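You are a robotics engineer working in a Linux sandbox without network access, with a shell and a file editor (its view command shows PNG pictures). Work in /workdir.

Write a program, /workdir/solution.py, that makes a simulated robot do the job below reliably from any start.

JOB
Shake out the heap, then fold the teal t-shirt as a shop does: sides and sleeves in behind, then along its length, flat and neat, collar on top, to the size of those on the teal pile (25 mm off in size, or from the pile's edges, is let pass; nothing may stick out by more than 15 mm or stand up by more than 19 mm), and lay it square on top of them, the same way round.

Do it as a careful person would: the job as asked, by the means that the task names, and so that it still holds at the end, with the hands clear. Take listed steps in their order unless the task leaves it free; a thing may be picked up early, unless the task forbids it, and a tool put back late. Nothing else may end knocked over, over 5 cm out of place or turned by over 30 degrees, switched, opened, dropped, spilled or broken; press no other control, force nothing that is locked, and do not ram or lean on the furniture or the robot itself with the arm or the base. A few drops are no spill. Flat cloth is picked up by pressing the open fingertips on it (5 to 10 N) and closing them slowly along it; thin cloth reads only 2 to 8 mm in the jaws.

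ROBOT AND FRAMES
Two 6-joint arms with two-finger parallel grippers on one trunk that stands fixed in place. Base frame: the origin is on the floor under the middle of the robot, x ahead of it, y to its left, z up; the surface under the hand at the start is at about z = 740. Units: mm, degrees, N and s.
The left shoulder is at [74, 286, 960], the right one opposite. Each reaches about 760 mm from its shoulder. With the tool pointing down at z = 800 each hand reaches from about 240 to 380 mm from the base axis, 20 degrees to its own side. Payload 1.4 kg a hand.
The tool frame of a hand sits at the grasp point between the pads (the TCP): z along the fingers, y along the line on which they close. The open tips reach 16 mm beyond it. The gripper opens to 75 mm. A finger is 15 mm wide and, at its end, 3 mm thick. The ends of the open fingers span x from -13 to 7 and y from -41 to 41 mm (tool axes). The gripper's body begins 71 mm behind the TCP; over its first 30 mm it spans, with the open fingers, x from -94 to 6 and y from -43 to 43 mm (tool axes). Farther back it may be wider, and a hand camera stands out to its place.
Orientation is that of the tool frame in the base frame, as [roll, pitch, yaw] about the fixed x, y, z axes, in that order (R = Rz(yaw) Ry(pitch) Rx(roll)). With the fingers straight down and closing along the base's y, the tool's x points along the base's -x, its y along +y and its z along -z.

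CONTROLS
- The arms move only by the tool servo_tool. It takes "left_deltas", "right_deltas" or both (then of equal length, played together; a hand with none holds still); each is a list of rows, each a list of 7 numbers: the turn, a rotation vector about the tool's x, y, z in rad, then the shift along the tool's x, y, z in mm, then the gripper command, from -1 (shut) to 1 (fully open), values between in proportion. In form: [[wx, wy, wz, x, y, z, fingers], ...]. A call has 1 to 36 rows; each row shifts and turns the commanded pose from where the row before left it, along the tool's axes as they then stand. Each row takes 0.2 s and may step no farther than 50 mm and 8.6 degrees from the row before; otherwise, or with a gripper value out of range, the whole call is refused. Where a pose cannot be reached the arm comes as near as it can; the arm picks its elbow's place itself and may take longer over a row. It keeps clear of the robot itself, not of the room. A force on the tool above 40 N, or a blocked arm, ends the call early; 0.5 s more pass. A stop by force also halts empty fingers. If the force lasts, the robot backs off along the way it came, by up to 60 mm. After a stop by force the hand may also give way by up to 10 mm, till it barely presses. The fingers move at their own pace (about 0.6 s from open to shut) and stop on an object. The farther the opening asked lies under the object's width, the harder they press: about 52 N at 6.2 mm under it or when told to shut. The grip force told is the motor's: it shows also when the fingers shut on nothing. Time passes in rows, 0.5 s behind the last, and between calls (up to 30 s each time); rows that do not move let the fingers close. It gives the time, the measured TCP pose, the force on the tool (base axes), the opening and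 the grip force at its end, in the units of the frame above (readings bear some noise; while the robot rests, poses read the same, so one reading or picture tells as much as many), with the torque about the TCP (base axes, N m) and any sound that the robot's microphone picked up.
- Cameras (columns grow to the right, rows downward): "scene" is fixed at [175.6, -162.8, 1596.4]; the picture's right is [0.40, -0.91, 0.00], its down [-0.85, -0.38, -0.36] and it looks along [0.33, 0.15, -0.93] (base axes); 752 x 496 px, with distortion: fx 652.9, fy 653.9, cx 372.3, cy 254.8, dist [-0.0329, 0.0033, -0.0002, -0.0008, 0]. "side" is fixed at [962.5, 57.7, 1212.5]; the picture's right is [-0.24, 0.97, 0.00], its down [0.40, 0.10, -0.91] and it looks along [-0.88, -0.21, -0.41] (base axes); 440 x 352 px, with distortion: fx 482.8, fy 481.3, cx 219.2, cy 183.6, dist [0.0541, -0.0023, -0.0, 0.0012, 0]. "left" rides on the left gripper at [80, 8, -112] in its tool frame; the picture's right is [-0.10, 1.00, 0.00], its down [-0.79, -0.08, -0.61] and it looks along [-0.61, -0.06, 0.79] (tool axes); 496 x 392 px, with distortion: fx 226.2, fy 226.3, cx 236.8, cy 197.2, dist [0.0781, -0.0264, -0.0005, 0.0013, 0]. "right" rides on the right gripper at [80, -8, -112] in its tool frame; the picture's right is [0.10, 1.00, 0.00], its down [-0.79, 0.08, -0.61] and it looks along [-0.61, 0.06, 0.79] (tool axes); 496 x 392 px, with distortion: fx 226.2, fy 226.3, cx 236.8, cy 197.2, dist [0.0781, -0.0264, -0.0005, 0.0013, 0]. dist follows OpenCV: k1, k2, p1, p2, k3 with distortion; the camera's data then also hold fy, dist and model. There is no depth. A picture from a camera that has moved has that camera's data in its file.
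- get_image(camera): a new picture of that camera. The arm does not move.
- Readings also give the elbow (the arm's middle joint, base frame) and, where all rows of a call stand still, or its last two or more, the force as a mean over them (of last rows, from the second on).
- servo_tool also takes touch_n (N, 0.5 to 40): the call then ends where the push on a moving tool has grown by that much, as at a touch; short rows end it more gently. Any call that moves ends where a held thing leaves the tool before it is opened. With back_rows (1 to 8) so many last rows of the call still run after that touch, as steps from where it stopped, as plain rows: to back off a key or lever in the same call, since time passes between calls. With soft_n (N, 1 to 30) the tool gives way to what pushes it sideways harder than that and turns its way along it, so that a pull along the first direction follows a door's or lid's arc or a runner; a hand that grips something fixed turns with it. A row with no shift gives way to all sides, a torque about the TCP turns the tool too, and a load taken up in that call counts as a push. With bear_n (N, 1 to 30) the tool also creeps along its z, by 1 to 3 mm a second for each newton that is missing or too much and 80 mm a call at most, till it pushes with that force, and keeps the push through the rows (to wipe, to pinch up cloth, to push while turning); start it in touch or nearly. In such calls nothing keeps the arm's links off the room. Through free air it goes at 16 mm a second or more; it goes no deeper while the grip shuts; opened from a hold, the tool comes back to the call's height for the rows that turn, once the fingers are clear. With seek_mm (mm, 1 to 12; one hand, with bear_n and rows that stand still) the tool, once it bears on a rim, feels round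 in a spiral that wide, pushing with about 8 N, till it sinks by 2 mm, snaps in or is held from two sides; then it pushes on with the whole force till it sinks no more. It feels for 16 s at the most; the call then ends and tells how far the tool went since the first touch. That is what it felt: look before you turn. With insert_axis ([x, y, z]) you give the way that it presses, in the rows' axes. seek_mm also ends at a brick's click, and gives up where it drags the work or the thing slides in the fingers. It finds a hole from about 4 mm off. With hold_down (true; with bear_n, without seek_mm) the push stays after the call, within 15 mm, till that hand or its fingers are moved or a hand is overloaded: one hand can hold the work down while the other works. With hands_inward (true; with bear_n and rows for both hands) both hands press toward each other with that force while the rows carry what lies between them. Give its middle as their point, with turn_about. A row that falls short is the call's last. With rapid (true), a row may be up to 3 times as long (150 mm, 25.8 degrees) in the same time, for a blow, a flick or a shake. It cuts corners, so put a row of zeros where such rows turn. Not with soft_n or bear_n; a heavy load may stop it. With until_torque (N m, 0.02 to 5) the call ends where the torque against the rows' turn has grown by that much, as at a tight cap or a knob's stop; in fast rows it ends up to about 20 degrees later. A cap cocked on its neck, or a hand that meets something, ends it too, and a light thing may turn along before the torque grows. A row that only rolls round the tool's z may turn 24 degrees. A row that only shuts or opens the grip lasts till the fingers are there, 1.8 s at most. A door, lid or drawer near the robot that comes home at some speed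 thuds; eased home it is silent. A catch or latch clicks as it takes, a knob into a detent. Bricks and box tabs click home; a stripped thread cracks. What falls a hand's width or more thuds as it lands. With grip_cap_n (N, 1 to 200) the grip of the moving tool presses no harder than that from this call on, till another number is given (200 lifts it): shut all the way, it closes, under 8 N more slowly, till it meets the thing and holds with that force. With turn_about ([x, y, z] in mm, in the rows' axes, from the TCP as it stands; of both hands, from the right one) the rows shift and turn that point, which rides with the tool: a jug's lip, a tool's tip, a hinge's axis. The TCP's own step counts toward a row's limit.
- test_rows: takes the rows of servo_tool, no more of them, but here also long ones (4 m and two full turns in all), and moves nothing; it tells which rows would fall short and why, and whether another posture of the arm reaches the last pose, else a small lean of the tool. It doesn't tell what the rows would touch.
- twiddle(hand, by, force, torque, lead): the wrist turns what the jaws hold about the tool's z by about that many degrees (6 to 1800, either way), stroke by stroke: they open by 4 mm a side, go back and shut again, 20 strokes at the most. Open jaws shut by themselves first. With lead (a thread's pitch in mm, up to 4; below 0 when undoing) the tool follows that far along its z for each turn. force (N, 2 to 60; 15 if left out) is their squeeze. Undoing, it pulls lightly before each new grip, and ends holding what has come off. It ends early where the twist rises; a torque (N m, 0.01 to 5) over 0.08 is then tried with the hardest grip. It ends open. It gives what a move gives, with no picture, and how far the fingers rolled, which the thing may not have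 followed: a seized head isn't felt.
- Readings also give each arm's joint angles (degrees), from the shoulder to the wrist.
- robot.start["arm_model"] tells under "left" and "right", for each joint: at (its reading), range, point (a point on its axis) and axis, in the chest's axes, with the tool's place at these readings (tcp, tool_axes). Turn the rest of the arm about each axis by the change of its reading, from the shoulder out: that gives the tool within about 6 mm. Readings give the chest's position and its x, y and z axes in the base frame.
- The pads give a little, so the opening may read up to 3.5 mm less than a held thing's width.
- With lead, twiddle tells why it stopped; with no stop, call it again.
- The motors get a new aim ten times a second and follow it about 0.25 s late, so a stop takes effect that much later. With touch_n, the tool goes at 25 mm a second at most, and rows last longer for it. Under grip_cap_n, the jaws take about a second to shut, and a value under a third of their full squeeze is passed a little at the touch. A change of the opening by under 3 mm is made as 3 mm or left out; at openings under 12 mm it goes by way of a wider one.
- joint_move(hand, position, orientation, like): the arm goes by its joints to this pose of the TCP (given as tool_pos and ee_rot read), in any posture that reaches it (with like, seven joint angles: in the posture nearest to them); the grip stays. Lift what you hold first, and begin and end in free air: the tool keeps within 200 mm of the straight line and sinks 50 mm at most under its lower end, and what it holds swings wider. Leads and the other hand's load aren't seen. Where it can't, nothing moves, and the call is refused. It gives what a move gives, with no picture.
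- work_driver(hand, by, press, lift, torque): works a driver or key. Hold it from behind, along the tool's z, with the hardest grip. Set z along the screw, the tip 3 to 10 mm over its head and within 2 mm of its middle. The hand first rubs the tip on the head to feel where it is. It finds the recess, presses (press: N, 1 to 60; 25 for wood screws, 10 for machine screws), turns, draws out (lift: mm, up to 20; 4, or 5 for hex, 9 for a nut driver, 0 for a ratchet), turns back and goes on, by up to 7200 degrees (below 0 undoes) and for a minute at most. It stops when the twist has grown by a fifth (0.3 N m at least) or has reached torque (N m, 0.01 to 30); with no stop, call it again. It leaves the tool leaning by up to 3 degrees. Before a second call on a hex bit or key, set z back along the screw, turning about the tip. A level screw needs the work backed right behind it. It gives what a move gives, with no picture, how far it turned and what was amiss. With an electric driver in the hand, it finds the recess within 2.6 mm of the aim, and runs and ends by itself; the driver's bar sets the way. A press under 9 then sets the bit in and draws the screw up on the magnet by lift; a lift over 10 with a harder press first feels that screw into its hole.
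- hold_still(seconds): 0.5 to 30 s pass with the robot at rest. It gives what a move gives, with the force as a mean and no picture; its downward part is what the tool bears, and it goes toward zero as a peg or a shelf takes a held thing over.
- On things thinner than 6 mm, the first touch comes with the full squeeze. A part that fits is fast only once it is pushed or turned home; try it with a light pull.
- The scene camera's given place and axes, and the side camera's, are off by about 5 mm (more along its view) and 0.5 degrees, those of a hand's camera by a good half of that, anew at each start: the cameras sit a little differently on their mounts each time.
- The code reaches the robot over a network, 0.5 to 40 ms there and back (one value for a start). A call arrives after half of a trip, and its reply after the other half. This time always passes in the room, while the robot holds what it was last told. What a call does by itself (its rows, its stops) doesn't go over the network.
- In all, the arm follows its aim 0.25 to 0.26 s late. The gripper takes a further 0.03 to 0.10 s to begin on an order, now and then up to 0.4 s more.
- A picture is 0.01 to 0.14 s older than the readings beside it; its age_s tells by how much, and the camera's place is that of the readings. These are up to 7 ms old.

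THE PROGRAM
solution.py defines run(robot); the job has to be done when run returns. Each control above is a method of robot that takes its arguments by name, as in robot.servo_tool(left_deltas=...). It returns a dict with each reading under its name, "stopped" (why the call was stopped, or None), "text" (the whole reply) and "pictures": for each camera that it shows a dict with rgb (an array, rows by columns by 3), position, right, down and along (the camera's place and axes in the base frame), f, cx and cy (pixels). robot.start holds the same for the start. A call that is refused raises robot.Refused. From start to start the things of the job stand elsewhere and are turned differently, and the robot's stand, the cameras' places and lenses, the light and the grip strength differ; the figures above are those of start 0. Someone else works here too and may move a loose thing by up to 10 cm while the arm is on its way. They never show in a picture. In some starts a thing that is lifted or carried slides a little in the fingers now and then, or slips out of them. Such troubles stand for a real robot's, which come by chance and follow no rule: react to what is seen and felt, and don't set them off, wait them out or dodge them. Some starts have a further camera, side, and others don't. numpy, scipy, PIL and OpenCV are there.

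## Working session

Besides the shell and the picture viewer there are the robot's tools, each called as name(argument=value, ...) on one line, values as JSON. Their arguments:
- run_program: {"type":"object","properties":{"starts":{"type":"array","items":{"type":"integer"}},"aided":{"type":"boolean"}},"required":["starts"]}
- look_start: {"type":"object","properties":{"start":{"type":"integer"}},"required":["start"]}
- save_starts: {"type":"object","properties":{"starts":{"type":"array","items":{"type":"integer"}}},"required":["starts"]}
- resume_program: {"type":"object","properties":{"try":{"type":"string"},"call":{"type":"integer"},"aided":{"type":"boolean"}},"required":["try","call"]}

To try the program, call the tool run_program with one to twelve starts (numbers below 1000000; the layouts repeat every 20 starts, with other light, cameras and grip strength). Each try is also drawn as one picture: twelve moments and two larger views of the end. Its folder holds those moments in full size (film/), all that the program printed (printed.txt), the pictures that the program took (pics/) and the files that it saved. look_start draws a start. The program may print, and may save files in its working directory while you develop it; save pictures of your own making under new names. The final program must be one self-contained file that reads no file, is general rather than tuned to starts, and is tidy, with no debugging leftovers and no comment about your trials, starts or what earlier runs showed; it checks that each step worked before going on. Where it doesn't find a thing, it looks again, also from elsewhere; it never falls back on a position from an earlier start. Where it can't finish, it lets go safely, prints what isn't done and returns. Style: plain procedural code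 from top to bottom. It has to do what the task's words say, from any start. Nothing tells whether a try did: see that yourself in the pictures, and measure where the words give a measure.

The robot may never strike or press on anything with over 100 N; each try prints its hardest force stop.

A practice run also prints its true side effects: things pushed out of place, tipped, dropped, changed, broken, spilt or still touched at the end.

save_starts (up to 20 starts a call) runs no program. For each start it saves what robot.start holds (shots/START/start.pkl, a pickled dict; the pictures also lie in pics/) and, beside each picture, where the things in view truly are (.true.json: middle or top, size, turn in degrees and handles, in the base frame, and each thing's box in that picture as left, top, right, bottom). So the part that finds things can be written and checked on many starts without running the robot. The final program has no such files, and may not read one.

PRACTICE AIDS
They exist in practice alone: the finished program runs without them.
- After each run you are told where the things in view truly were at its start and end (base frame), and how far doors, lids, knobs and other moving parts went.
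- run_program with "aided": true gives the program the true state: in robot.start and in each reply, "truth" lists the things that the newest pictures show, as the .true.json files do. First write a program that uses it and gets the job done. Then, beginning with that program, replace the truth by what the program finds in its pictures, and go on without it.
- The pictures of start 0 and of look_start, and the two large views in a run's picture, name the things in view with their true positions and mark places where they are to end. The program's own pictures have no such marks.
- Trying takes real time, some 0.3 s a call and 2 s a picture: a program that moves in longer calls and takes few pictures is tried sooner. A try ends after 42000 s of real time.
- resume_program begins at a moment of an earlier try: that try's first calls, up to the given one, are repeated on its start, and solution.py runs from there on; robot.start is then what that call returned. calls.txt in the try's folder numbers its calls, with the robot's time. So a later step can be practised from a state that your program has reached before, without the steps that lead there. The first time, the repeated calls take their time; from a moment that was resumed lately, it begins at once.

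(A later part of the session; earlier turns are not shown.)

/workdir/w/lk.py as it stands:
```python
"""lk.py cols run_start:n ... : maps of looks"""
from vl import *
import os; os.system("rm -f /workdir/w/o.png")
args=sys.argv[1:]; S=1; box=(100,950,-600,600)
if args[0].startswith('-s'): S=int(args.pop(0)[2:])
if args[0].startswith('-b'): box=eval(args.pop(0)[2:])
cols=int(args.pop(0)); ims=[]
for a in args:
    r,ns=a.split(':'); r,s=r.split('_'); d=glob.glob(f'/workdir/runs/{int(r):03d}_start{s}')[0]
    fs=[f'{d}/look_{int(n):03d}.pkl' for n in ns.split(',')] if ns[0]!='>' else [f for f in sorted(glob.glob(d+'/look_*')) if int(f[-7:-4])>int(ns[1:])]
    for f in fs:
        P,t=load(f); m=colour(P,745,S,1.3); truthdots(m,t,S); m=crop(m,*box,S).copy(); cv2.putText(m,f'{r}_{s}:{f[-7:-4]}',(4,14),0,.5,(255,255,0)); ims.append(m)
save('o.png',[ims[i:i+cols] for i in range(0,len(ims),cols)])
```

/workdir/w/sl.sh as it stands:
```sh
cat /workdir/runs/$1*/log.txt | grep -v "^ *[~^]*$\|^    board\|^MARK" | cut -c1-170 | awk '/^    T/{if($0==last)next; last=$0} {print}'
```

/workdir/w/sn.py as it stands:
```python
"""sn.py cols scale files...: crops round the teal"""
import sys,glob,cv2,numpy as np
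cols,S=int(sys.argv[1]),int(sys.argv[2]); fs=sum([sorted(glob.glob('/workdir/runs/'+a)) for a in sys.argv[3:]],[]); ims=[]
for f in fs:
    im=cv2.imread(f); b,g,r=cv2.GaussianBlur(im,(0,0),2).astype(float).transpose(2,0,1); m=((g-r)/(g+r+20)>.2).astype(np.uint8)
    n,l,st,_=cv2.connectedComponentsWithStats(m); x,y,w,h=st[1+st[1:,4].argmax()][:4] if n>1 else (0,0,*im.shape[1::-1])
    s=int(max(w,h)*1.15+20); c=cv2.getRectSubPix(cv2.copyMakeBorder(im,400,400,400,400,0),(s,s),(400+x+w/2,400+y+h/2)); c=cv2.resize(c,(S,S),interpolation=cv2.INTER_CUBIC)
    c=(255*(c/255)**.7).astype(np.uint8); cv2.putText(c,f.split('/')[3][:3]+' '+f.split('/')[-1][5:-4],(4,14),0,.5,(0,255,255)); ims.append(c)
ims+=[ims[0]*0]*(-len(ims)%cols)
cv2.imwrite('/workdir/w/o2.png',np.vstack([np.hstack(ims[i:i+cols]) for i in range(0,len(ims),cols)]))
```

```bash
cd /workdir && cat w/parts/d_shirt.py
```

```text
from c_hands import *
# ---------------------------------------------------------------- finding the shirt

# The shirt's own frame starts in the middle of its hem; x runs across it, and the collar lies towards -y.
HALF_OUTLINE = -np.array([(231, 0), (238, 395), (278, 380), (368, 492), (338, 528), (213, 607),
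                          (93, 657), (78, 673), (50, 658), (20, 652)], float)
OUTLINE = np.vstack([HALF_OUTLINE, HALF_OUTLINE[::-1] * (-1, 1), HALF_OUTLINE[:1]])
FOLD = 139.0   # from the middle to a side fold
SHOULDER, NECK, COLLAR = -637.0, -652.0, -673.0   # where the shirt ends: at a side fold, in the middle, and at most


def largest_patch(field):
    labels, count = ndimage.label(ndimage.binary_opening(field > 0.5, iterations=2))
    sizes = np.bincount(labels.ravel())[1:]
    if not count or sizes.max() * CELL ** 2 < 8000:
        raise Trouble("the shirt is not in sight")
    return ndimage.binary_fill_holes(ndimage.binary_dilation(labels == 1 + sizes.argmax(), iterations=3, mask=field > 0.5))


def cloth_on_table(pictures, z=TABLE_Z + 3):
    """A map that is 1 on the shirt, 0 on the bare table and nan where neither is seen; and the shirt's cells."""
    field = chart(pictures, "cloth", z, past_pile=True)
    shirt = largest_patch(field)
    return np.where(shirt, np.fmax(field, ndimage.binary_erosion(shirt, iterations=2)), field), shirt


def heap_on_table():
    """The cells that the shirt covers in every view, so that its height adds nothing to its outline."""
    pictures = look()
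    views = [in_picture(picture, "cloth", MAP_XY, TABLE_Z + 6) for picture in pictures]
    views.append(np.where(np.abs(MAP_XY[..., 1] + 40) < 240,
                          in_picture(take_picture("scene"), "cloth", MAP_XY, TABLE_Z + 6), np.nan))
    return largest_patch(np.where(inside(MAP_XY, world["board"], BOARD_SIZE, -10), 0, np.fmin.reduce(views)))


def outermost_tip(shirt, origin):
    """The shirt's tip that is farthest from origin: where to pinch it, and the way that it points."""
    points = MAP_XY[shirt]
    tip = points[np.linalg.norm(points - origin, axis=1).argmax()]
    direction = bearing(tip - points[np.linalg.norm(points - tip, axis=1) < 60].mean(0))
    tip = points[np.linalg.norm(points - tip, axis=1) < 25].mean(0)
    return tip, direction


def piece(wanted):
    points, normals = beads(OUTLINE, 8)
    keep = wanted(*points.T)
    return points[keep], normals[keep]


# Pieces of the outline on the side that is nearer to the robot.
HEM_PIECE = piece(lambda x, y: (x < 20) & (y > -220))
SHOULDER_PIECE = piece(lambda x, y: (x < 85) & (y < -590))
SLEEVE_PIECE = piece(lambda x, y: (x < -220) & (y < -385))
NECK_PIECE = piece(lambda x, y: y < -640)
TOP_PIECE = piece(lambda x, y: (x < 90) & (y < -300))
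# The two ends of the shirt once its sides are folded in.
CHEST_END = tuple(map(np.vstack, zip(piece(lambda x, y: (np.abs(x) < FOLD) & (y < -600)),
                                     beads(np.array([(-FOLD, -450), (-FOLD, SHOULDER)]), 8),
                                     beads(np.array([(FOLD, SHOULDER), (FOLD, -450)]), 8))))
HEM_END = beads(np.array([(FOLD, -170), (FOLD, 0), (-FOLD, 0), (-FOLD, -170)]), 8)
PAST_HEM = 42.0   # how far beyond the hem the shoulders are laid


def fit(field, outline, pose, tolerance=5):
    """Settles a piece of the outline on the map; gives its pose and the share of it that fits."""
    pose, off = settle(field, *outline, pose)
    return pose, np.mean(np.abs(off) < tolerance)


def search(field, outline, turns, tolerance=5):
    poses = best_poses(slopes_of(field, tolerance + 1), *outline, turns)
    return max((fit(field, outline, pose, tolerance) for pose in poses[:5]), key=lambda found: found[1])


def edge_at(field, pose, start, end, reach=45):
    """How far the cloth's edge lies outside of a line in the frame of pose; outside is on the line's right."""
    points, normals = beads(np.array([start, end], float), 8)
    off = edge_offsets(lambda p: on_map(field, p), placed(points, pose), turned(normals, pose[2]), reach, 0.3)
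    if np.isfinite(off).mean() < 0.3:
        raise Trouble("an edge of the shirt is not where it should be")
    return np.nanmedian(off)


def shows_print(pictures, pose):
    chest = placed(np.mgrid[-70:71:5, -530:-420:5].reshape(2, -1).T, pose)
    share = np.mean(on_map(chart(pictures, "teal", TABLE_Z + 3), chest) < 0.4)
    print("print", share)
    return share > 0.08


# ---------------------------------------------------------------- room on the table

def on_table(points, margin):
    return inside(points, world["table"], TABLE_SIZE, margin).all()


def choose_bed():
    """Where the shirt is to lie once its sides are folded: collar to the right, on the table and in reach."""
    return np.array([445.0, max(y for y in range(100, 291, 5) if y == 100 or on_table((790, y), 0)), 0.0])


def board_places(side, turn):
    """Places on the table to which the board can be pushed from where it belongs, the nearest first."""
    for distance in range(0, 520, 10):
        for slant in sorted(np.linspace(-0.9, 0.9, 9) * SLANT, key=abs):
            pose = np.array([*placed(distance * np.array([slant, side]), world["home"]), turn])
            if on_table(placed(rectangle(*BOARD_SIZE), pose), -70):
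                yield pose


def make_room():
    """Slides the board to the right till it is clear of the bed, but still in reach."""
    def effort(pose):
        return reach("right", placed((0, -BOARD_SIZE[1] / 2), pose)).clip(570) + 0.3 * np.linalg.norm(pose - world["home"])

    def room(pose):
        return COLLAR - local(placed(rectangle(*BOARD_SIZE), pose), world["bed"])[:, 1].max()

    goal = min((pose for pose in board_places(-1, world["bed"][2]) if room(pose) > 42), key=effort)
    print("room", goal, reach("right", placed((0, -BOARD_SIZE[1] / 2), goal)))
    move_board(goal, lambda pose: room(pose) > 25)


# ---------------------------------------------------------------- from a heap to a flat shirt

def across(direction, hand, spot):
    """The heading at which the jaws shut along a direction."""
    outward = bearing(spot - shoulder(hand)[:2]) / 2
    return outward + wrap(2 * (direction + 90 - outward)) / 2


def pinch_tip(hand, shirt, origin):
    spot, direction = outermost_tip(shirt, origin)
    pinch({hand: spot}, {hand: across(direction, hand, spot)})


def raised(hand, height):
    return at_height(tip_of(hand), max(tip_of(hand)[2], TABLE_Z + height))


def hold_up(middle, length, height, roll=0):
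    """Raises the cloth between the hands, level and taut; gives its length."""
    carry({hand: [raised(hand, 90), (450, middle + SIDE[hand] * length / 2, TABLE_Z + height)] for hand in HANDS},
          dict.fromkeys(HANDS, 0), 60, 0.3, roll=roll)
    return pull_taut()


def take_heap():
    """Takes the shirt by its outermost tip, with the right hand if that reaches it."""
    shirt = heap_on_table()
    middle = MAP_XY[shirt].mean(0)
    shirt &= np.minimum(reach("left", MAP_XY), reach("right", MAP_XY)) < 680
    shirt &= inside(MAP_XY, world["table"], TABLE_SIZE, 15) & (MAP_XY[..., 0] > 250)
    spot, _ = outermost_tip(shirt, middle)
    pinch_tip("right" if reach("right", spot) < max(650, reach("left", spot)) else "left", shirt, middle)


def hand_over():
    """The left hand trails the shirt to the right, where the right hand takes the same tip."""
    retire(["right"])
    carry({"left": [raised("left", 160), (420, 170, 1400), (420, 140, 1100), (420, -150, TABLE_Z + 50),
                    (420, -200, TABLE_Z + 15)]}, {"left": -45}, 60, 0.1)
    let_go(["left"])
    retire(["left"])
    pinch_tip("right", heap_on_table(), (420, 370))


def shake_out(middle):
    """Shakes the shirt from the right hand, and takes the trailing corner with the left; gives their distance."""
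    for z in (1440, 1180):
        retire(["left"])
        carry({"right": [raised("right", 160), (400, -10, 1300), (360, 10, 1500)]}, {"right": 45}, 60, 0.1)
        shake(["right"], (-60, -110, 0))
        carry({"right": [(380, -70, z), (410, -300, z - 15), (430, -450, z - 190)]}, {"right": -10}, 45, 0.1)
        _, shirt = cloth_on_table(peek("left", (390, -40)))
        if MAP_XY[shirt][:, 1].max() > -240:
            pinch_tip("left", shirt & (MAP_XY[..., 1] > -300), (430, -640))
            return hold_up(middle, min(gap(), 630), 550)
    raise Trouble("the shirt does not hang down from the hand")


def lay_away(middle, length, start, far, height):
    """Draws the shirt between the hands away over the table, so that what hangs down lies flat.

    It starts so high that the lowest tip is under way when it lands, and is not folded under."""
    def first_in_reach(choices, z):
        x = next((x for x in choices if all(awkwardness(hand, np.array([x, lanes[hand], TABLE_Z + z]), 0, 0.3, rolls[hand]) < 8
                                            for hand in HANDS)), choices[-1])
        print("lay", x, z, length)
        return x, TABLE_Z + z

    lanes = {hand: middle + SIDE[hand] * (length + 16) / 2 for hand in HANDS}
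    way = [*np.linspace(tip_of("left")[::2], first_in_reach(range(270, 450, 10), start), 8)[1:],
           first_in_reach(range(far, 700, -5), height)]
    carry({hand: [(x, lanes[hand], z) for x, z in way] for hand in HANDS}, dict.fromkeys(HANDS, 0), 40, 0.3)
    devrun.snap()


def take_one_side():
    """Regrips till the hands hold a sleeve and the hem's corner on the same side, with the front away from them."""
    middle = max(y for y in range(-200, 31, 5) if on_table((740, y + 375), 0))
    for attempt in range(10):
        if "right" not in holding:
            hand_over()
        length = shake_out(middle)
        print("diagonal", length)
        if length < 735:   # not yet a sleeve and the opposite corner
            let_go(["left" if length > 600 and attempt % 3 < 2 else "right"])
            continue
        shake(HANDS, (-130, 0, 0))
        lay_away(middle, length, 450, 740, 75)
        let_go(["right"])
        pictures = peek("right", (400, middle - 90))
        pose, share = search(cloth_on_table(pictures)[0], TOP_PIECE, range(-63, -26, 3), 14)
        print("sleeve", pose, share)
        if share > 0.55:
            pinch({"right": placed((-208, -598), pose)}, {"right": pose[2]})
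            if not shows_print(pictures, pose):
                return
            let_go(["left"])
    raise Trouble("the shirt would not open")


# ---------------------------------------------------------------- folding

def spread_out():
    """Lays the shirt out face up, by a shoulder and a corner of the hem."""
    middle = world["bed"][1] - 305
    for _ in range(3):   # while it hangs slack, a hem that lies over the held edge can slip off
        carry({hand: [raised(hand, 90), (450, middle + SIDE[hand] * 215, TABLE_Z + 620 + 50 * SIDE[hand])] for hand in HANDS},
              dict.fromkeys(HANDS, 0), 60, 0.3)
        shake(HANDS, (130, 0, -60), 1)
        length = hold_up(middle, 545, 610)
        print("side", length)
        if length > 575:
            break
    shake(HANDS, (-130, 0, 0))
    lay_away(middle, length, 585, 820, 100)
    let_go(HANDS)
    retire(HANDS)


def inspect(face_up):
    """The map of the cloth, and the shirt's pose as its hem and as its shoulder show it."""
    pictures = look()
    field, _ = cloth_on_table(pictures)
    (hem, hem_share), (top, top_share) = (search(field, outline, range(-21, 22, 3)) for outline in (HEM_PIECE, SHOULDER_PIECE))
    print("inspect", hem, hem_share, top, top_share)
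    if min(hem_share, top_share) < 0.5 or shows_print(pictures, top) != face_up:
        raise Trouble("the shirt does not lie flat and the right way up")
    return field, hem, top


def fold_first_side():
    """Lifts the shirt by the near fold line, so that this side drops behind it, and lays it over onto its face."""
    _, hem, top = inspect(True)
    pinch({"left": placed((-FOLD - 8, -14), hem), "right": placed((-FOLD - 12, SHOULDER + 20), top)},
          {"left": hem[2] - 90, "right": top[2] + 90}, 0.1, 2, 25)
    middle = world["bed"][1] + SHOULDER / 2
    lay_away(middle, hold_up(middle, 610, 570, -65), 570, 790, 45)
    let_go(HANDS)
    retire(HANDS)


def fold_second_side():
    """Turns the near side and its sleeve over like a page, about a line that is parallel to the first fold."""
    field, hem, top = inspect(False)
    sleeve, share = fit(field, SLEEVE_PIECE, top, 8)
    far = [placed((FOLD + edge_at(field, frame, (FOLD, y - 60), (FOLD, y + 60), 60), y), frame)
           for frame, y in ((hem, -100), (top, -500))]
    strip = moved(np.array([*far[0], bearing(far[0] - far[1]) - 90]), (-FOLD - 9, 100))   # the fold's height hides 9 mm
    print("sleeve", sleeve, share, "strip", strip, local(far[0], hem), local(far[1], top))
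    if share < 0.5:
        raise Trouble("the sleeve does not lie flat")
    pinch({"left": placed((-232, -16), hem), "right": placed((-356, -492), sleeve)}, {"left": hem[2] - 90, "right": sleeve[2] + 95}, 0.1)
    world["strip"] = moved(strip, (min(0, 660 - placed((0, -500), strip)[0]), 0))
    arcs = {}
    for hand in HANDS:
        radius, y = local(tip_of(hand, read=True)[:2], strip) + (FOLD, 4 * SIDE[hand])
        arcs[hand] = [at_height(placed((radius * unit(angle)[0] - FOLD, y), world["strip"]),
                                TABLE_Z + 8 + angle / 15 - 0.88 * radius * unit(angle)[1]) for angle in range(0, 181, 30)]
    carry(arcs, {"left": strip[2] - 90, "right": strip[2] + 55}, 35)
    devrun.snap()
    holding.clear()
    shift(dict.fromkeys(HANDS, (0, 0, 0)), grip=0.2)
    devrun.snap(("side", "left", "right"))
    carry({"left": [tip_of("left") + (45, 0, 0)], "right": [tip_of("right") + (25, 0, 12)]}, pace=20, firmness=0.3)
    devrun.snap(("side", "left"))
    let_go(HANDS)
    retire(HANDS)


def side_edges(field, pose, y):
    """Where the two side folds are, around y in the frame of pose."""
    return (-FOLD - edge_at(field, pose, (-FOLD, y + 30), (-FOLD, y - 30)),
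            FOLD + edge_at(field, pose, (FOLD, y - 30), (FOLD, y + 30)))


def near_edge(y):
    """Where the table begins, at this distance to the side."""
    return next(x for x in range(100, 600) if on_table((x, y), 0))


def swing_round():
    """Draws the collar end round over the table till it points to the robot."""
    pivot = np.array([0, -200])
    goal = (max(250, near_edge(160) + 12) + pivot[1] - SHOULDER, 35, -92)
    slide({"right": (-70, -580)}, [moved(pose, -pivot) for pose in np.linspace(moved(world["strip"], pivot), goal, 10)], 60, -0.2)


def centred(field, pose, stations):
    """A pose set midway between the side folds, as they lie at two places along the shirt."""
    low, high = (placed((np.mean(side_edges(field, pose, y)), y), pose) for y in stations)
    return moved(np.array([*high, wrap(bearing(low - high) - 90)]), (0, -stations[1]))


def find_chest(pictures):
    """The map of the cloth, and the shirt's pose as its collar end shows it."""
    field, _ = cloth_on_table(pictures, TABLE_Z + 5)
    pose, share = search(field, CHEST_END, range(-111, -68, 3), 8)
    print("chest", pose, share)
    return field, centred(field, pose, (-450, -590))


def fold_length():
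    """Rolls the chest over onto the hem's half, so low that the sleeves cannot drop out.

    The arms are too short for one stroke: between strokes they press down and draw the whole shirt nearer."""
    def path(pose, steps, narrower=0):
        return {hand: [at_height(placed((-SIDE[hand] * (lane - narrower), y), pose), TABLE_Z + z) for y, z in steps]
                for hand in HANDS}

    def go(pose, *steps, narrower=0):
        carry(path(pose, steps, narrower), {hand: pose[2] + 90 - 90 * SIDE[hand] for hand in HANDS}, 25, lean=27)
        devrun.snap(("side", "scene"))

    def middle():
        return np.mean([tip_of(hand, read=True)[:2] for hand in HANDS], axis=0)

    def draw_nearer(pose, y, by):
        go(pose, (y, -4), narrower=4)
        before = middle()
        go(moved(pose, by), (y, -4), narrower=4)
        ease_off(HANDS)
        return pose + (*(middle() - before), 0)

    def level(pose, x):
        return local((x, middle()[1]), pose)[1]

    field, chest = find_chest(look())
    lane = np.ptp(side_edges(field, chest, -590)) / 2 - 14
    ends = {hand: SHOULDER - edge_at(field, chest, (-SIDE[hand] * (lane - 6) - 8, SHOULDER), (-SIDE[hand] * (lane - 6) + 8, SHOULDER))
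            for hand in HANDS}
    print("lane", lane, ends)
    pinch({hand: placed((-SIDE[hand] * lane, ends[hand] + 2), chest) for hand in HANDS},
          {hand: chest[2] + 90 - 90 * SIDE[hand] for hand in HANDS}, 0.2, 3, 27)
    y = level(chest, 590)
    go(chest, (SHOULDER + 25, 30), (SHOULDER + 65, 52), (y, 52))
    chest = draw_nearer(chest, y, (-45, -220))
    picture = take_picture("scene")
    devrun.keep([picture])
    hem, share = search(in_picture(picture, "cloth", MAP_XY, TABLE_Z + 8), HEM_END, range(-111, -56, 3), 10)
    waist = placed((0, y), chest)
    print("hem", hem, share, bearing(hem[:2] - waist) - 90, chest)
    hem[2] = bearing(hem[:2] - waist) - 90
    y = level(hem, 595)
    go(hem, (local(middle(), hem)[1] + 10, 45), (y, 60))
    hem = draw_nearer(hem, y, (0, y - PAST_HEM - 20))
    go(hem, (y - 10, 70), (PAST_HEM - 24, 120), (PAST_HEM - 8, 70), (PAST_HEM, 25))
    holding.clear()
    shift(dict.fromkeys(HANDS, (0, 0, 0)), grip=0.2)
    devrun.snap(("side", "scene"))
    let_go(HANDS)
    retire(HANDS)


def find_packet(pictures):
    """The folded shirt's pose, in the middle of its crease and with x towards the collar, and its size."""
    field, shirt = cloth_on_table(pictures, TABLE_Z + 10)
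    points = MAP_XY[shirt]
    turn = min(range(60, 121), key=lambda turn: np.ptp(turned(points, -turn), axis=0).prod())
    pose = centred(field, np.array([*points.mean(0), turn]), (110, -110))
    crease = 170 + edge_at(field, pose, (110, 170), (-110, 170))
    size = crease - local(points, pose)[:, 1].min(), np.ptp(side_edges(field, pose, crease - 40))
    print("packet", moved(pose, (0, crease)) - (0, 0, 90), size, np.ptp(local(points, pose), axis=0))
    return moved(pose, (0, crease)) - (0, 0, 90), size


def scoop(packet, width):
    """Slips a finger of each hand under the folded shirt, from the sides and near the crease, and grips it there.

    Gives where each hand holds it, in its own frame, and at what height that hand felt the table."""
    spots = {hand: placed((35, SIDE[hand] * (width / 2 + 12)), packet) for hand in HANDS}
    hover(spots, {hand: packet[2] - 60 * SIDE[hand] for hand in HANDS}, 0.2, 0.5, 55, 90, 40)
    shift(dict.fromkeys(HANDS, (0, 0, -37)), rows=3)
    grips = {hand: np.array([35, SIDE[hand] * width / 2, TABLE_Z - 16 + (measured(hand) - aim[hand][0])[2]]) for hand in HANDS}
    steer(grips, packet, [(0, 12, 15), (5, -44, 15)], pace=10)
    shift(dict.fromkeys(HANDS, (0, 0, 0)), grip=-1)
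    holding.update(HANDS)
    for hand in HANDS:
        grips[hand][:2] = local(tip_of(hand, read=True)[:2], packet) + (-6, 14 * SIDE[hand])
    print("grips", grips)
    return grips


def steer(grips, pose, steps, pace=25, heading=60, lean=55):
    """Moves the hands to their grips on a folded shirt at this pose, and by steps ahead, outward and up from there."""
    paths = {hand: [grips[hand] + np.multiply(step, (1, SIDE[hand], 1)) for step in steps] for hand in HANDS}
    carry({hand: [at_height(placed(point[:2], pose), point[2]) for point in path] for hand, path in paths.items()},
          {hand: pose[2] - heading * SIDE[hand] for hand in HANDS}, pace, 0.5, lean=lean, roll=90)
    devrun.snap(("side", "scene"))


def release(grips, pose, height, heading=60, lean=55):
    """Opens the hands and draws the lower fingers out from under the folded shirt."""
    holding.clear()
    shift(dict.fromkeys(HANDS, (0, 0, 0)), grip=-0.2)
    steer(grips, pose, [(-8, 55, height + 8), (-8, 70, height + 60)], 20, heading, lean)
    steer(grips, np.array([380, pose[1], 0]), [(0, 90, 280)], 60, heading, 30)
    retire(HANDS)


def push_away():
    """Slides the folded shirt to the back of the table, so that the board fits in before it."""
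    packet, (_, width) = find_packet(look())
    grips = scoop(packet, width)
    goal = np.array([622.0, 0, 0])
    steer(grips, moved(goal, (packet[0] - goal[0], 0)), [(0, 0, 6)], 12)
    steer(grips, goal, [(0, 0, 6)])
    release(grips, goal, 0)


def bring_board():
    pictures = look()
    find_board(pictures)
    goal = moved(find_packet(pictures)[0], (-BOARD_SIZE[0] / 2 - 20, -4))
    move_board(goal, lambda pose: abs(local(goal[:2], pose)[1]) < 15)


def stack():
    """Draws the folded shirt up onto the pile, crease first."""
    pictures = look()
    find_board(pictures)
    packet, (_, width) = find_packet(pictures)
    end = moved(world["board"], (-PILE_SIZE[0] / 2 - 6, 4)) + (0, 0, 1)
    grips = scoop(packet, width)
    steer(grips, packet, [(0, 0, 40), (-10, 2, 85)], 20)
    steer(grips, end, [(330, 2, 85), (170, 2, 75)])
    steer(grips, end, [(0, 2, 75), (0, 2, 62)], 25, 70, 30)
    release(grips, end, 56, 70, 30)


def put_board_back():
    home = world["home"]
    move_board(home, lambda pose: abs(local(home[:2], pose)[1]) < 15)
```

```bash
cd /workdir && python3 w/lk.py -s2 -b200,900,-500,330 3 '63_25:>100'; python3 w/sn.py 4 480 '063*/snap_*'; ls w/ | head -100; cat w/mk.py; cat solution.py
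```

```text
__pycache__
body.pkl
cal0.png
cal1.py
cal13.png
cal19.png
cal3.png
cal4.png
cal7.png
cal9.pkl
cal_20.pkl
cal_21.pkl
cal_22.pkl
cal_24.pkl
cal_25.pkl
cal_27.pkl
cal_29.pkl
cal_32.pkl
cal_33.pkl
cal_34.pkl
cal_38.pkl
cal_39.pkl
dev.py
devlog.py
devrun.py
drv_full.py
drv_last.py
drv_probe.py
e1.py
ed.py
fake.py
ft.py
hc.py
hm.py
jo10.pkl
jo9.pkl
kin.py
lg.py
lk.py
m_scene0.png
m_scene1.png
m_side.png
mk.py
mont.py
ms.sh
o.png
o1
o2
o2.png
o3.png
parts
parts_A
parts_B
parts_C
parts_D
parts_E
parts_T
probe.py
sight.pkl
sl.sh
sn.py
surv.py
surv2.py
t.png
t1.py
t2.py
t3.py
t4.py
t5.py
t6.py
t7.py
t8.py
t_bed.py
t_body.py
t_cal.py
t_fake.py
t_jo.py
t_jo2.py
t_jo3.py
t_jo4.py
t_jo5.py
t_jo6.py
t_jo7.py
t_jo8.py
t_m.py
t_ov.py
u.py
v.png
v1.png
v1.py
v2.png
v2.py
v3.py
v4.py
v5.py
v6.py
vl.py
"""mk.py try call 'code' | - : driver that resumes"""
import sys,glob,textwrap
t,n,code=sys.argv[1:4]
if code=='-': code=sys.stdin.read()
st=max((f for f in glob.glob(f'/workdir/runs/{t}/st/*.pkl') if int(f.split('/')[-1][:-4])<=int(n)),key=lambda f:int(f.split('/')[-1][:-4]))
open('/workdir/solution.py','w').write(f'''import sys; sys.path.insert(0,'/workdir/w')
import devrun; from devrun import mark, snap
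from d_shirt import *
import d_shirt as d, traceback
def steps(*fs):
    for f in fs: f(); mark(f.__name__)
def run(r):
    R=devrun.begin(r,'{st}'); R.n={n}
    try:
{textwrap.indent(code,' '*8)}
    except Exception: traceback.print_exc(file=sys.stdout)
''')
import sys; sys.path.insert(0,'/workdir/w')
import devrun; from devrun import mark, snap
from d_shirt import *
import d_shirt as d, traceback
def steps(*fs):
    for f in fs: f(); mark(f.__name__)
def run(r):
    R=devrun.begin(r,'/workdir/runs/037_start25/st/91.pkl'); R.n=91
    try:
        steps(fold_first_side); steps(fold_second_side); d.look(); snap(('side','scene')); mark('end')

    except Exception: traceback.print_exc(file=sys.stdout)
```

View /workdir/w/o.png

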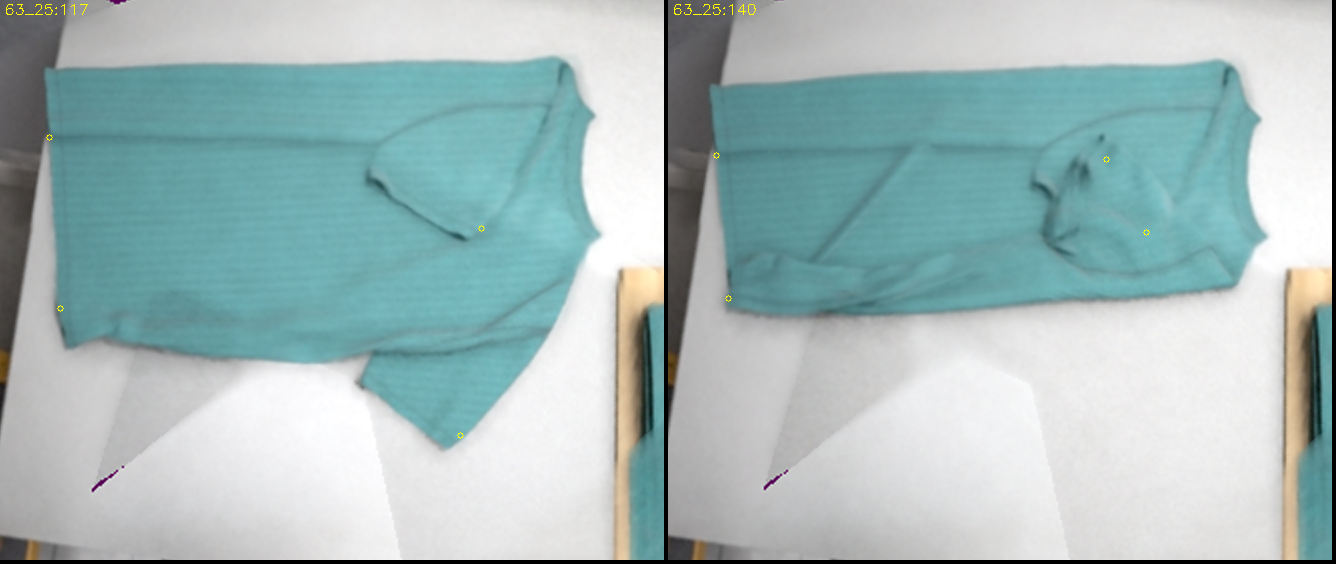

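View /workdir/w/o2.png

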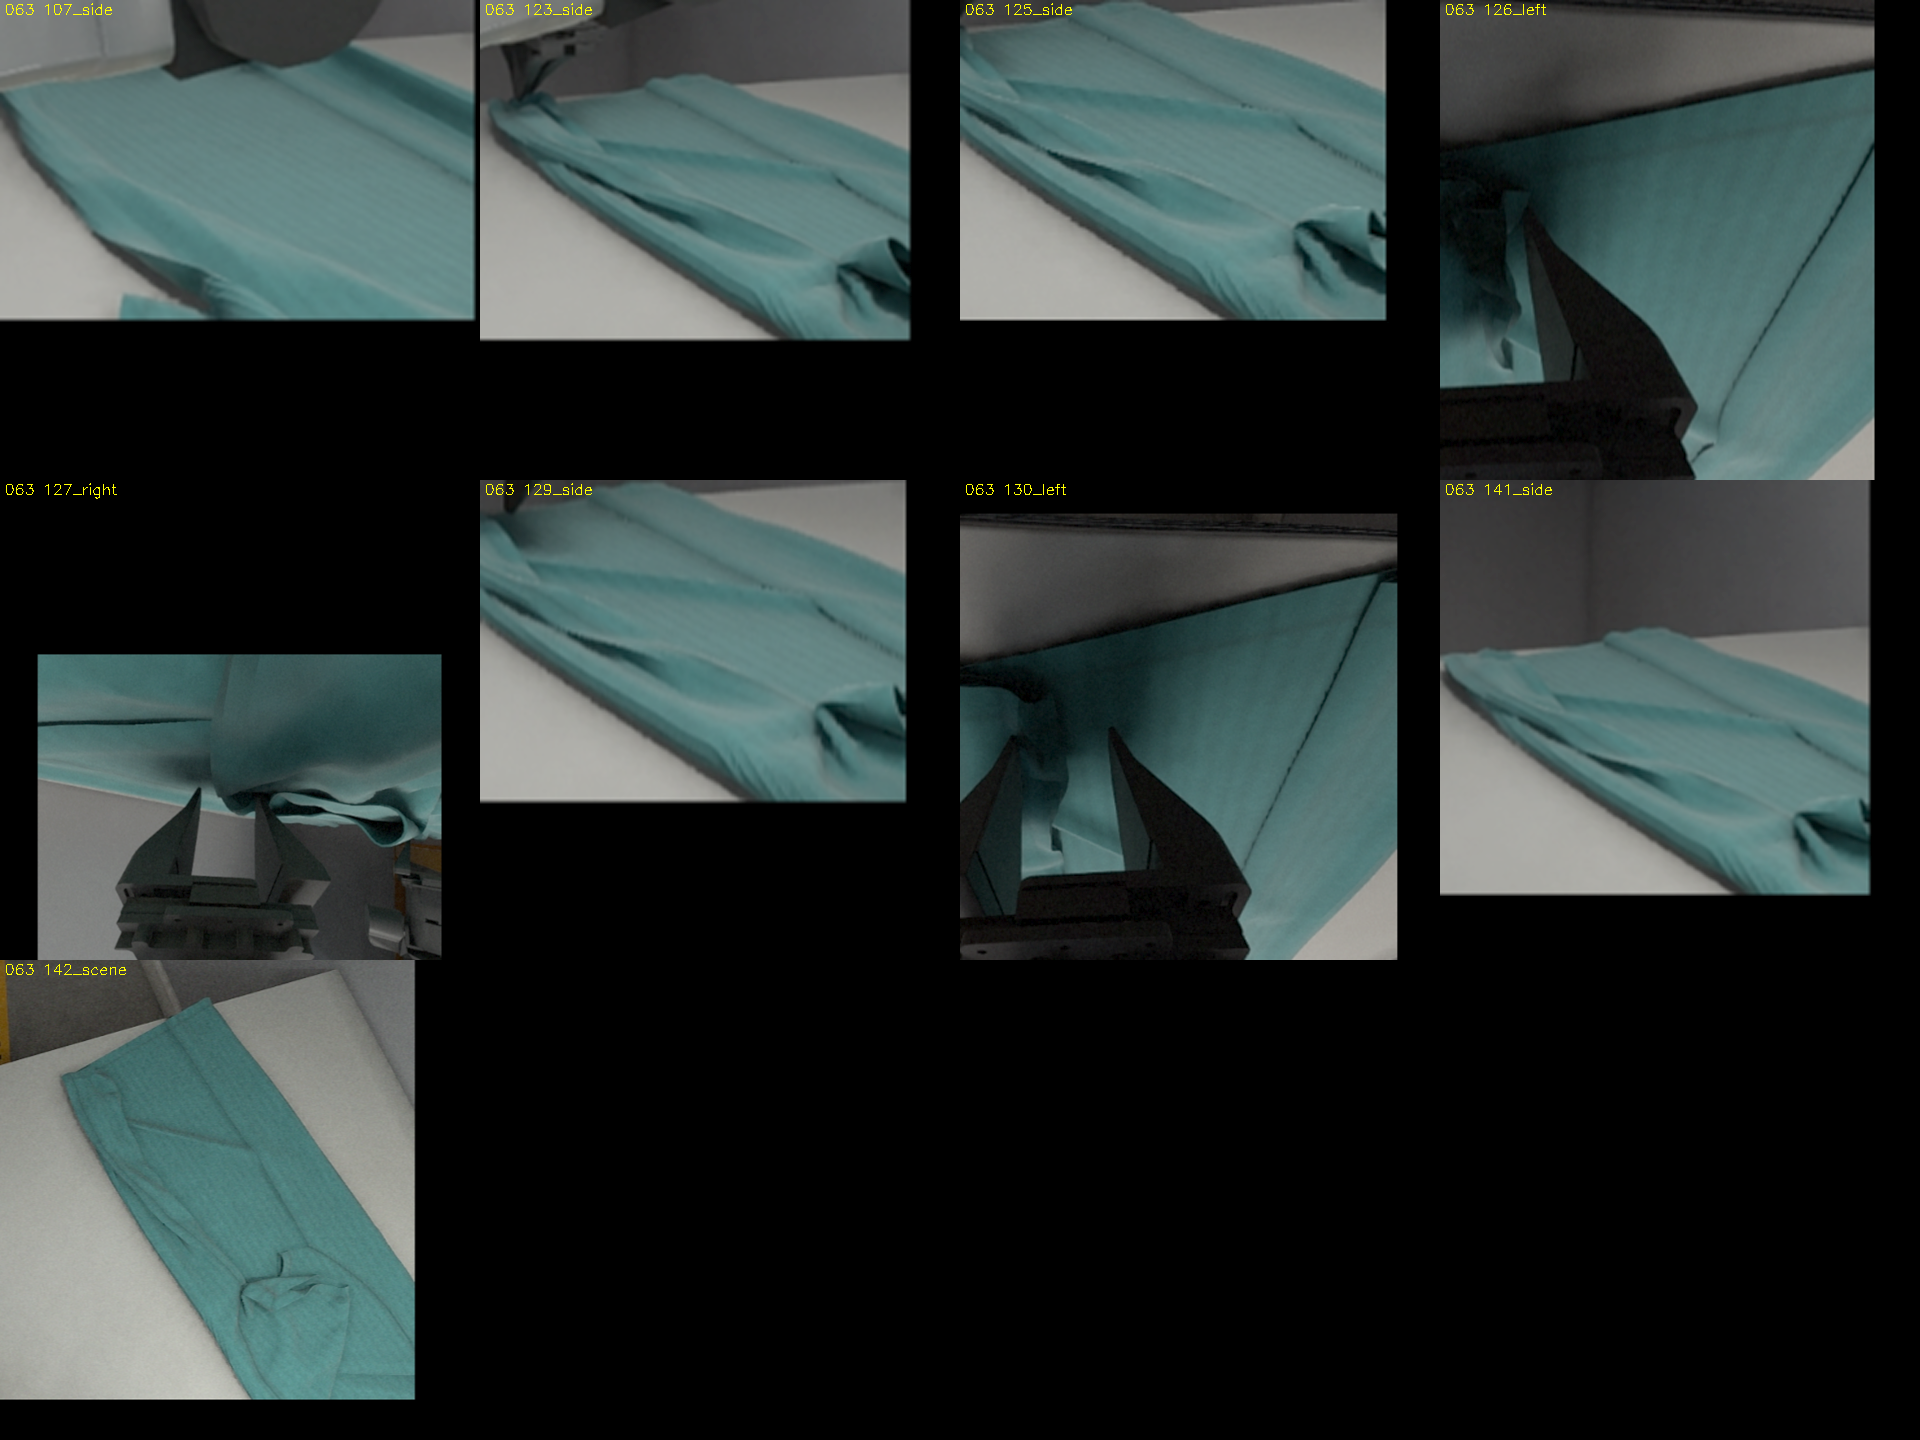

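```bash
cd /workdir && sh w/sl.sh 061 | cut -c1-200 | sed -n '8,32p'; sh w/sl.sh 062 | cut -c1-200 | sed -n '8,50p'; grep -n "def lay_away" -A22 w/parts_E/d_shirt.py; cat w/devrun.py
```

```text
#99 3r 131.2s 7R  |l 542,232,838 e3,-3,10 F0,1,2 w41.6 |r 557,-386,829 e3,2,9 F6,-2,1 w40.9
#100 2r 132.2s 2  |l 543,231,785 e4,-3,9 F1,0,-0 w41.6 |r 555,-387,777 e1,1,10 F-1,-0,1 w40.9
#101 15r 133.8s 3  |l 546,232,765 e10,-5,24 F-0,-0,8 w41.0 |r 556,-387,758 e4,2,27 F-3,0,8 w40.9
#102 70r 139.3s 1  |l 545,231,765 e10,-5,24 F-2,-1,6 w3.4 |r 560,-386,758 e8,2,27 F-2,1,5 w3.8
#105 38r 142.8s 12R  |l 426,232,1314 e-4,-4,-5 F-1,0,-0 w3.2 |r 445,-342,1289 e-1,7,1 F-1,0,-2 w3.8
    T [[457, 263, 891], [427, 254, 1227], [443, -293, 1069], [465, -274, 800]] neck [457, -378, 1154] open 0.15 top 1292.0
#106 7r 143.5s 1  |l 430,250,1310 e-0,-7,-9 F0,-2,2 w3.2 |r 448,-362,1278 e3,6,-9 F-0,1,-1 w3.8
#107 8r 144.5s 1  |l 431,264,1312 e1,-13,-8 F2,-3,4 w3.2 |r 445,-374,1284 e-0,13,-2 F2,2,1 w3.8
#108 6r 145.2s 1  |l 432,271,1311 e2,-18,-8 F1,-4,4 w3.2 |r 445,-380,1284 e0,19,-3 F-1,4,-4 w3.8
#109 26r 147.9s 10R  |l 428,269,1310 e-3,-21,-9 F-1,-3,-4 w3.2 |r 442,-382,1274 e-3,16,-13 F2,2,3 w3.8
    T [[531, 263, 902], [449, 268, 1207], [424, -271, 1083], [587, -279, 816]] neck [447, -396, 1136] open 0.23 top 1287.0
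lay 280 505 651.6746141315306
#110 16r 149.8s 5  |l 251,255,1265 e-1,-11,-6 F-1,-2,0 w3.2 |r 275,-378,1245 e-0,7,-2 F1,3,0 w3.8
    T [[237, 256, 858], [261, 262, 1173], [255, -278, 1051], [270, -280, 758]] neck [283, -406, 1111] open 0.13 top 1252.0
lay 810 45 651.6746141315306
#112 43r 154.3s 18  |l 786,270,811 e5,-6,-4 F-6,1,2 w3.2 |r 800,-378,788 e-2,9,6 F4,0,-0 w3.6
    T [[447, 253, 742], [745, 258, 747], [633, -283, 747], [366, -271, 741]] neck [703, -408, 743] open 0.75 top 792.0
#116 10r 155.6s 1  |l 787,273,816 e5,-2,1 F-2,1,2 w45.0 |r 799,-386,789 e-2,2,7 F1,0,-0 w44.6
#117 4r 157.0s 4  |l 781,274,954 e0,-2,-15 F-4,1,-1 w45.0 |r 803,-386,925 e1,1,-11 F-1,0,-1 w44.6
#118 3r 159.5s 10R  |l 336,257,1117 e1,-5,6 F2,-0,1 w45.0 |r 337,-302,1114 e-0,-2,3 F1,-1,2 w44.6
    T [[451, 250, 742], [750, 252, 748], [632, -284, 747], [367, -272, 741]] neck [700, -411, 742] open 0.78 top 761.0
#120 2r 161.9s 9R  |l 471,168,1037 e0,-1,3 F-3,0,-0 w0.0 |r 354,-114,1104 e2,1,4 F-0,-1,0 w0.0
#123 3r 165.6s 15R  |l 371,88,1202 e1,-2,-3 F0,0,-2 w0.0 |r 442,-523,1091 e-2,-2,3 F-3,1,-0 w0.0
#126 2r 167.9s 8R  |l 335,262,1113 e1,0,2 F2,-1,2 w0.0 |r 340,-305,1114 e3,-5,2 F0,1,1 w0.0
LOOK 126
#99 2r 131.2s 7R  |l 542,230,837 e3,-3,9 F0,1,2 w41.6 |r 552,-389,828 e2,-2,9 F-1,0,1 w40.9
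#100 3r 132.1s 2  |l 543,230,785 e4,-3,9 F1,-1,1 w41.6 |r 551,-387,776 e1,-0,9 F0,1,1 w40.9
#101 14r 133.8s 3  |l 543,230,765 e8,-5,25 F0,-1,7 w41.0 |r 552,-387,758 e3,-0,27 F-2,0,8 w40.9
#102 65r 139.3s 1  |l 545,230,765 e10,-5,24 F-2,-0,9 w3.4 |r 558,-386,758 e9,0,27 F-2,1,6 w3.4
#103 36r 142.8s 13R  |l 427,245,1314 e-3,-2,-4 F-3,1,-5 w3.2 |r 446,-351,1280 e1,7,-7 F-1,0,-1 w3.2
    T [[465, 276, 897], [443, 266, 1219], [438, -285, 1077], [474, -256, 793]] neck [452, -380, 1139] open 0.14 top 1291.0
#104 7r 143.5s 1  |l 431,259,1311 e1,-9,-8 F1,-2,3 w3.2 |r 444,-369,1284 e-2,10,-2 F-2,2,-5 w3.2
#105 6r 144.3s 1  |l 432,269,1311 e2,-16,-9 F-1,-3,-2 w3.2 |r 445,-376,1283 e-0,18,-3 F-0,4,-5 w3.2
#106 27r 147.3s 12R  |l 425,265,1312 e-5,-20,-7 F-2,-2,-4 w3.4 |r 449,-382,1277 e4,13,-10 F-0,2,-2 w3.2
    T [[565, 268, 916], [449, 263, 1208], [463, -276, 1091], [602, -262, 817]] neck [484, -397, 1134] open 0.26 top 1289.0
lay 280 505 646.1844452566742
#107 16r 149.1s 5  |l 247,253,1265 e-5,-9,-5 F1,-2,2 w3.4 |r 276,-376,1247 e0,6,-1 F-0,4,0 w3.2
    T [[238, 262, 864], [262, 259, 1171], [256, -281, 1059], [293, -262, 763]] neck [287, -399, 1104] open 0.12 top 1257.0
lay 770 45 646.1844452566742
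#109 38r 153.2s 17  |l 749,263,819 e-1,-9,5 F-9,2,1 w3.2 |r 764,-379,791 e2,5,4 F5,1,-1 w3.2
    T [[418, 262, 742], [709, 255, 748], [609, -285, 749], [382, -251, 741]] neck [661, -403, 742] open 0.73 top 796.0
#111 10r 154.4s 1  |l 751,265,825 e1,-7,10 F-0,0,1 w45.2 |r 764,-384,789 e2,0,3 F0,0,0 w45.4
#112 2r 155.8s 4  |l 748,271,971 e1,-1,1 F-2,1,-1 w45.2 |r 764,-384,932 e1,1,-8 F0,0,1 w45.4
#113 2r 158.2s 8R  |l 335,259,1116 e1,-2,5 F1,-0,3 w45.2 |r 340,-298,1107 e3,2,-4 F-2,-1,-2 w45.4
    T [[421, 259, 742], [715, 251, 747], [610, -286, 749], [382, -252, 741]] neck [660, -405, 742] open 0.77 top 771.0
#114 2r 160.5s 9R  |l 470,166,1036 e-0,-3,2 F-2,-0,-0 w0.0 |r 351,-114,1103 e-0,1,4 F0,-0,0 w0.0
#117 3r 164.2s 15R  |l 370,89,1205 e0,-1,-0 F-0,-1,2 w0.0 |r 443,-521,1092 e-2,-1,5 F-4,1,-3 w0.0
#120 2r 166.4s 8R  |l 336,261,1113 e1,-0,2 F2,-1,2 w0.0 |r 338,-302,1114 e1,-2,3 F0,-0,3 w0.0
LOOK 120
inspect [638.7 259.8   1.2] 1.0 [652.7 245.    1. ] 0.9333333333333333
print 0.0
sleeve [654.1 247.    0.8] 0.45454545454545453 strip [668.4 262.9   0.2] [ 167. -100.] [ 148. -500.]
Traceback (most recent call last):
  File "solution.py", line 10, in run
    steps(fold_first_side); steps(fold_second_side); retire(HANDS); d.look(); snap(('side','scene')); mark('end')
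  File "solution.py", line 6, in steps
    for f in fs: f(); mark(f.__name__)
  File "/workdir/w/parts/d_shirt.py", line 273, in fold_second_side
    raise Trouble("the sleeve does not lie flat")
a_motion.Trouble: the sleeve does not lie flat
183:def lay_away(middle, length, hanging, far, height):
184-    """Shakes the shirt between the hands and draws it away over the table, so that what hangs down lies flat."""
185-    shake(HANDS, (-130, 0, 0))
186-    lanes = {hand: middle + SIDE[hand] * (length + 16) / 2 for hand in HANDS}
187-
188-    def end(choices, z):
189-        x = next((x for x in choices if all(awkwardness(hand, np.array([x, lanes[hand], TABLE_Z + z]), 0, 0.3) < 8
190-                                            for hand in HANDS)), choices[-1])
191-        print("lay", x, z, length)
192-        return {hand: [(x, lanes[hand], TABLE_Z + z)] for hand in HANDS}
193-
194-    carry(end(range(220, 450, 10), hanging), dict.fromkeys(HANDS, 0), 40, 0.3)
195-    devrun.snap()
196-    carry(end(range(far, 700, -5), height), dict.fromkeys(HANDS, 0), 40, 0.3)
197-    devrun.snap()
198-
199-
200-def take_one_side():
201-    """Regrips till the hands hold a sleeve and the hem's corner on the same side, with the front away from them."""
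202-    middle = max(y for y in range(-200, 31, 5) if on_table((740, y + 375), 0))
203-    for attempt in range(10):
204-        if "right" not in holding:
205-            hand_over()
import sys,os,pickle,time,traceback,glob
sys.path.insert(0,'/workdir/w'); sys.path.insert(0,'/workdir/w/parts')
import numpy as np, devlog, importlib
import a_motion as c
np.set_printoptions(precision=1,suppress=True,linewidth=200,legacy='1.25')
MODS=[importlib.import_module(os.path.basename(f)[:-3]) for f in sorted(glob.glob('/workdir/w/parts/?_*.py'))]
def setall(name,v):
    for m in MODS:
        if hasattr(m,name): setattr(m,name,v)
from b_see import *
KEEP=('rgb','position','right','down','along','f','fy','cx','cy','dist','camera','joints')
R=None
def begin(r,resume=None):
    global R
    MODS[2].devrun=MODS[3].devrun=sys.modules[__name__]; devlog.quiet(); R=devlog.Tap(r,c); setall('robot',R); readings.update(r.start)
    os.makedirs('st',exist_ok=True); R.hook=lambda:dump(f'st/{R.n}.pkl')
    look0=MODS[1].look
    def look(*a,**k):
        P=look0(*a,**k)
        pickle.dump(([{k:p[k] for k in KEEP} for p in P],dict(world),dict(errors),dict(R.truth)),open(f'look_{R.n:03d}.pkl','wb'))
        print('LOOK',R.n); R.T(); return P
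    setall('look',look)
    peek0=MODS[2].peek
    def peek(*a,**k):
        P=peek0(*a,**k)
        pickle.dump(([{k:p[k] for k in KEEP} for p in P],dict(world),dict(errors),dict(R.truth)),open(f'look_{R.n:03d}.pkl','wb'))
        print('PEEK',R.n); R.T(); return P
    setall('peek',peek)
    cal0=MODS[1].calibrate
    def calibrate(high,low):
        pickle.dump(([{k:p[k] for k in KEEP} for p in high],[{k:p[k] for k in KEEP} for p in low],dict(R.truth)),open('cal.pkl','wb')); cal0(high,low)
        b=R.truth.get('shirt board'); print('CAL',world,errors,b and world['board']-[*b['centre'][:2],b['yaw']+90])
    setall('calibrate',calibrate)
    if resume:
        S=pickle.load(open(resume,'rb')); aim.update(S['aim']); world.update(S['world']); errors.update(S['errors']); holding.update(S['holding']); rolls.update(S.get('rolls',{})); R.n=S['n']; R.truth.update(S['truth']); readings.update(S['readings'])
        return R
    for h in HANDS: aim[h]=[None,None,1.0]; adopt_measured(h)
    sweep({h:[joints_for(h,at_height(aim[h][0],max(aim[h][0][2],1000)),aim[h][1]),REST[h]] for h in HANDS},grip=-1)
    return R
def mark(tag):
    print('MARK',tag,R.n,time.strftime('%H:%M:%S')); R.T(); b=R.truth.get('shirt board')
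    if b: print('    board',b['centre'],b['yaw']+90,world.get('board'))
    dump(f'st/{R.n}.pkl'); sys.stdout.flush()
def dump(f):
    pickle.dump(dict(aim=aim,world=world,errors=errors,holding=holding,rolls=rolls,n=R.n,truth=R.truth,readings={k:v for k,v in readings.items() if k not in('pictures','truth')}),open(f,'wb'))
def snap(cams=('side',)):
    for cam in cams:
        try: cv2.imwrite(f'snap_{R.n+1:03d}_{cam}.png',R.get_image(camera=cam)['pictures'][cam]['rgb'][...,::-1])
        except R.Refused: pass
def keep(P):
    pickle.dump(([{k:p[k] for k in KEEP} for p in P],dict(world),dict(errors),dict(R.truth)),open(f'look_{R.n:03d}.pkl','wb')); print('PEEK',R.n); R.T()
def scan(c,hand='left',base=740,xs=(-110,0,110),ys=(-70,70)):
    ch=MODS[2]; P=[]
    for i,y in enumerate(ys):
        for x in xs[::1-2*(i%2)]:
            j,cost=ch.options(hand,np.array([c[0]+x+30,c[1]+y,base+150.]),0,3,lean=-20)
            sweep({hand:[j[np.unravel_index(cost.argmin(),cost.shape)]]},grip=-1,rest=1); P.append(take_picture(hand))
    ch.retire([hand]); keep(P)
```

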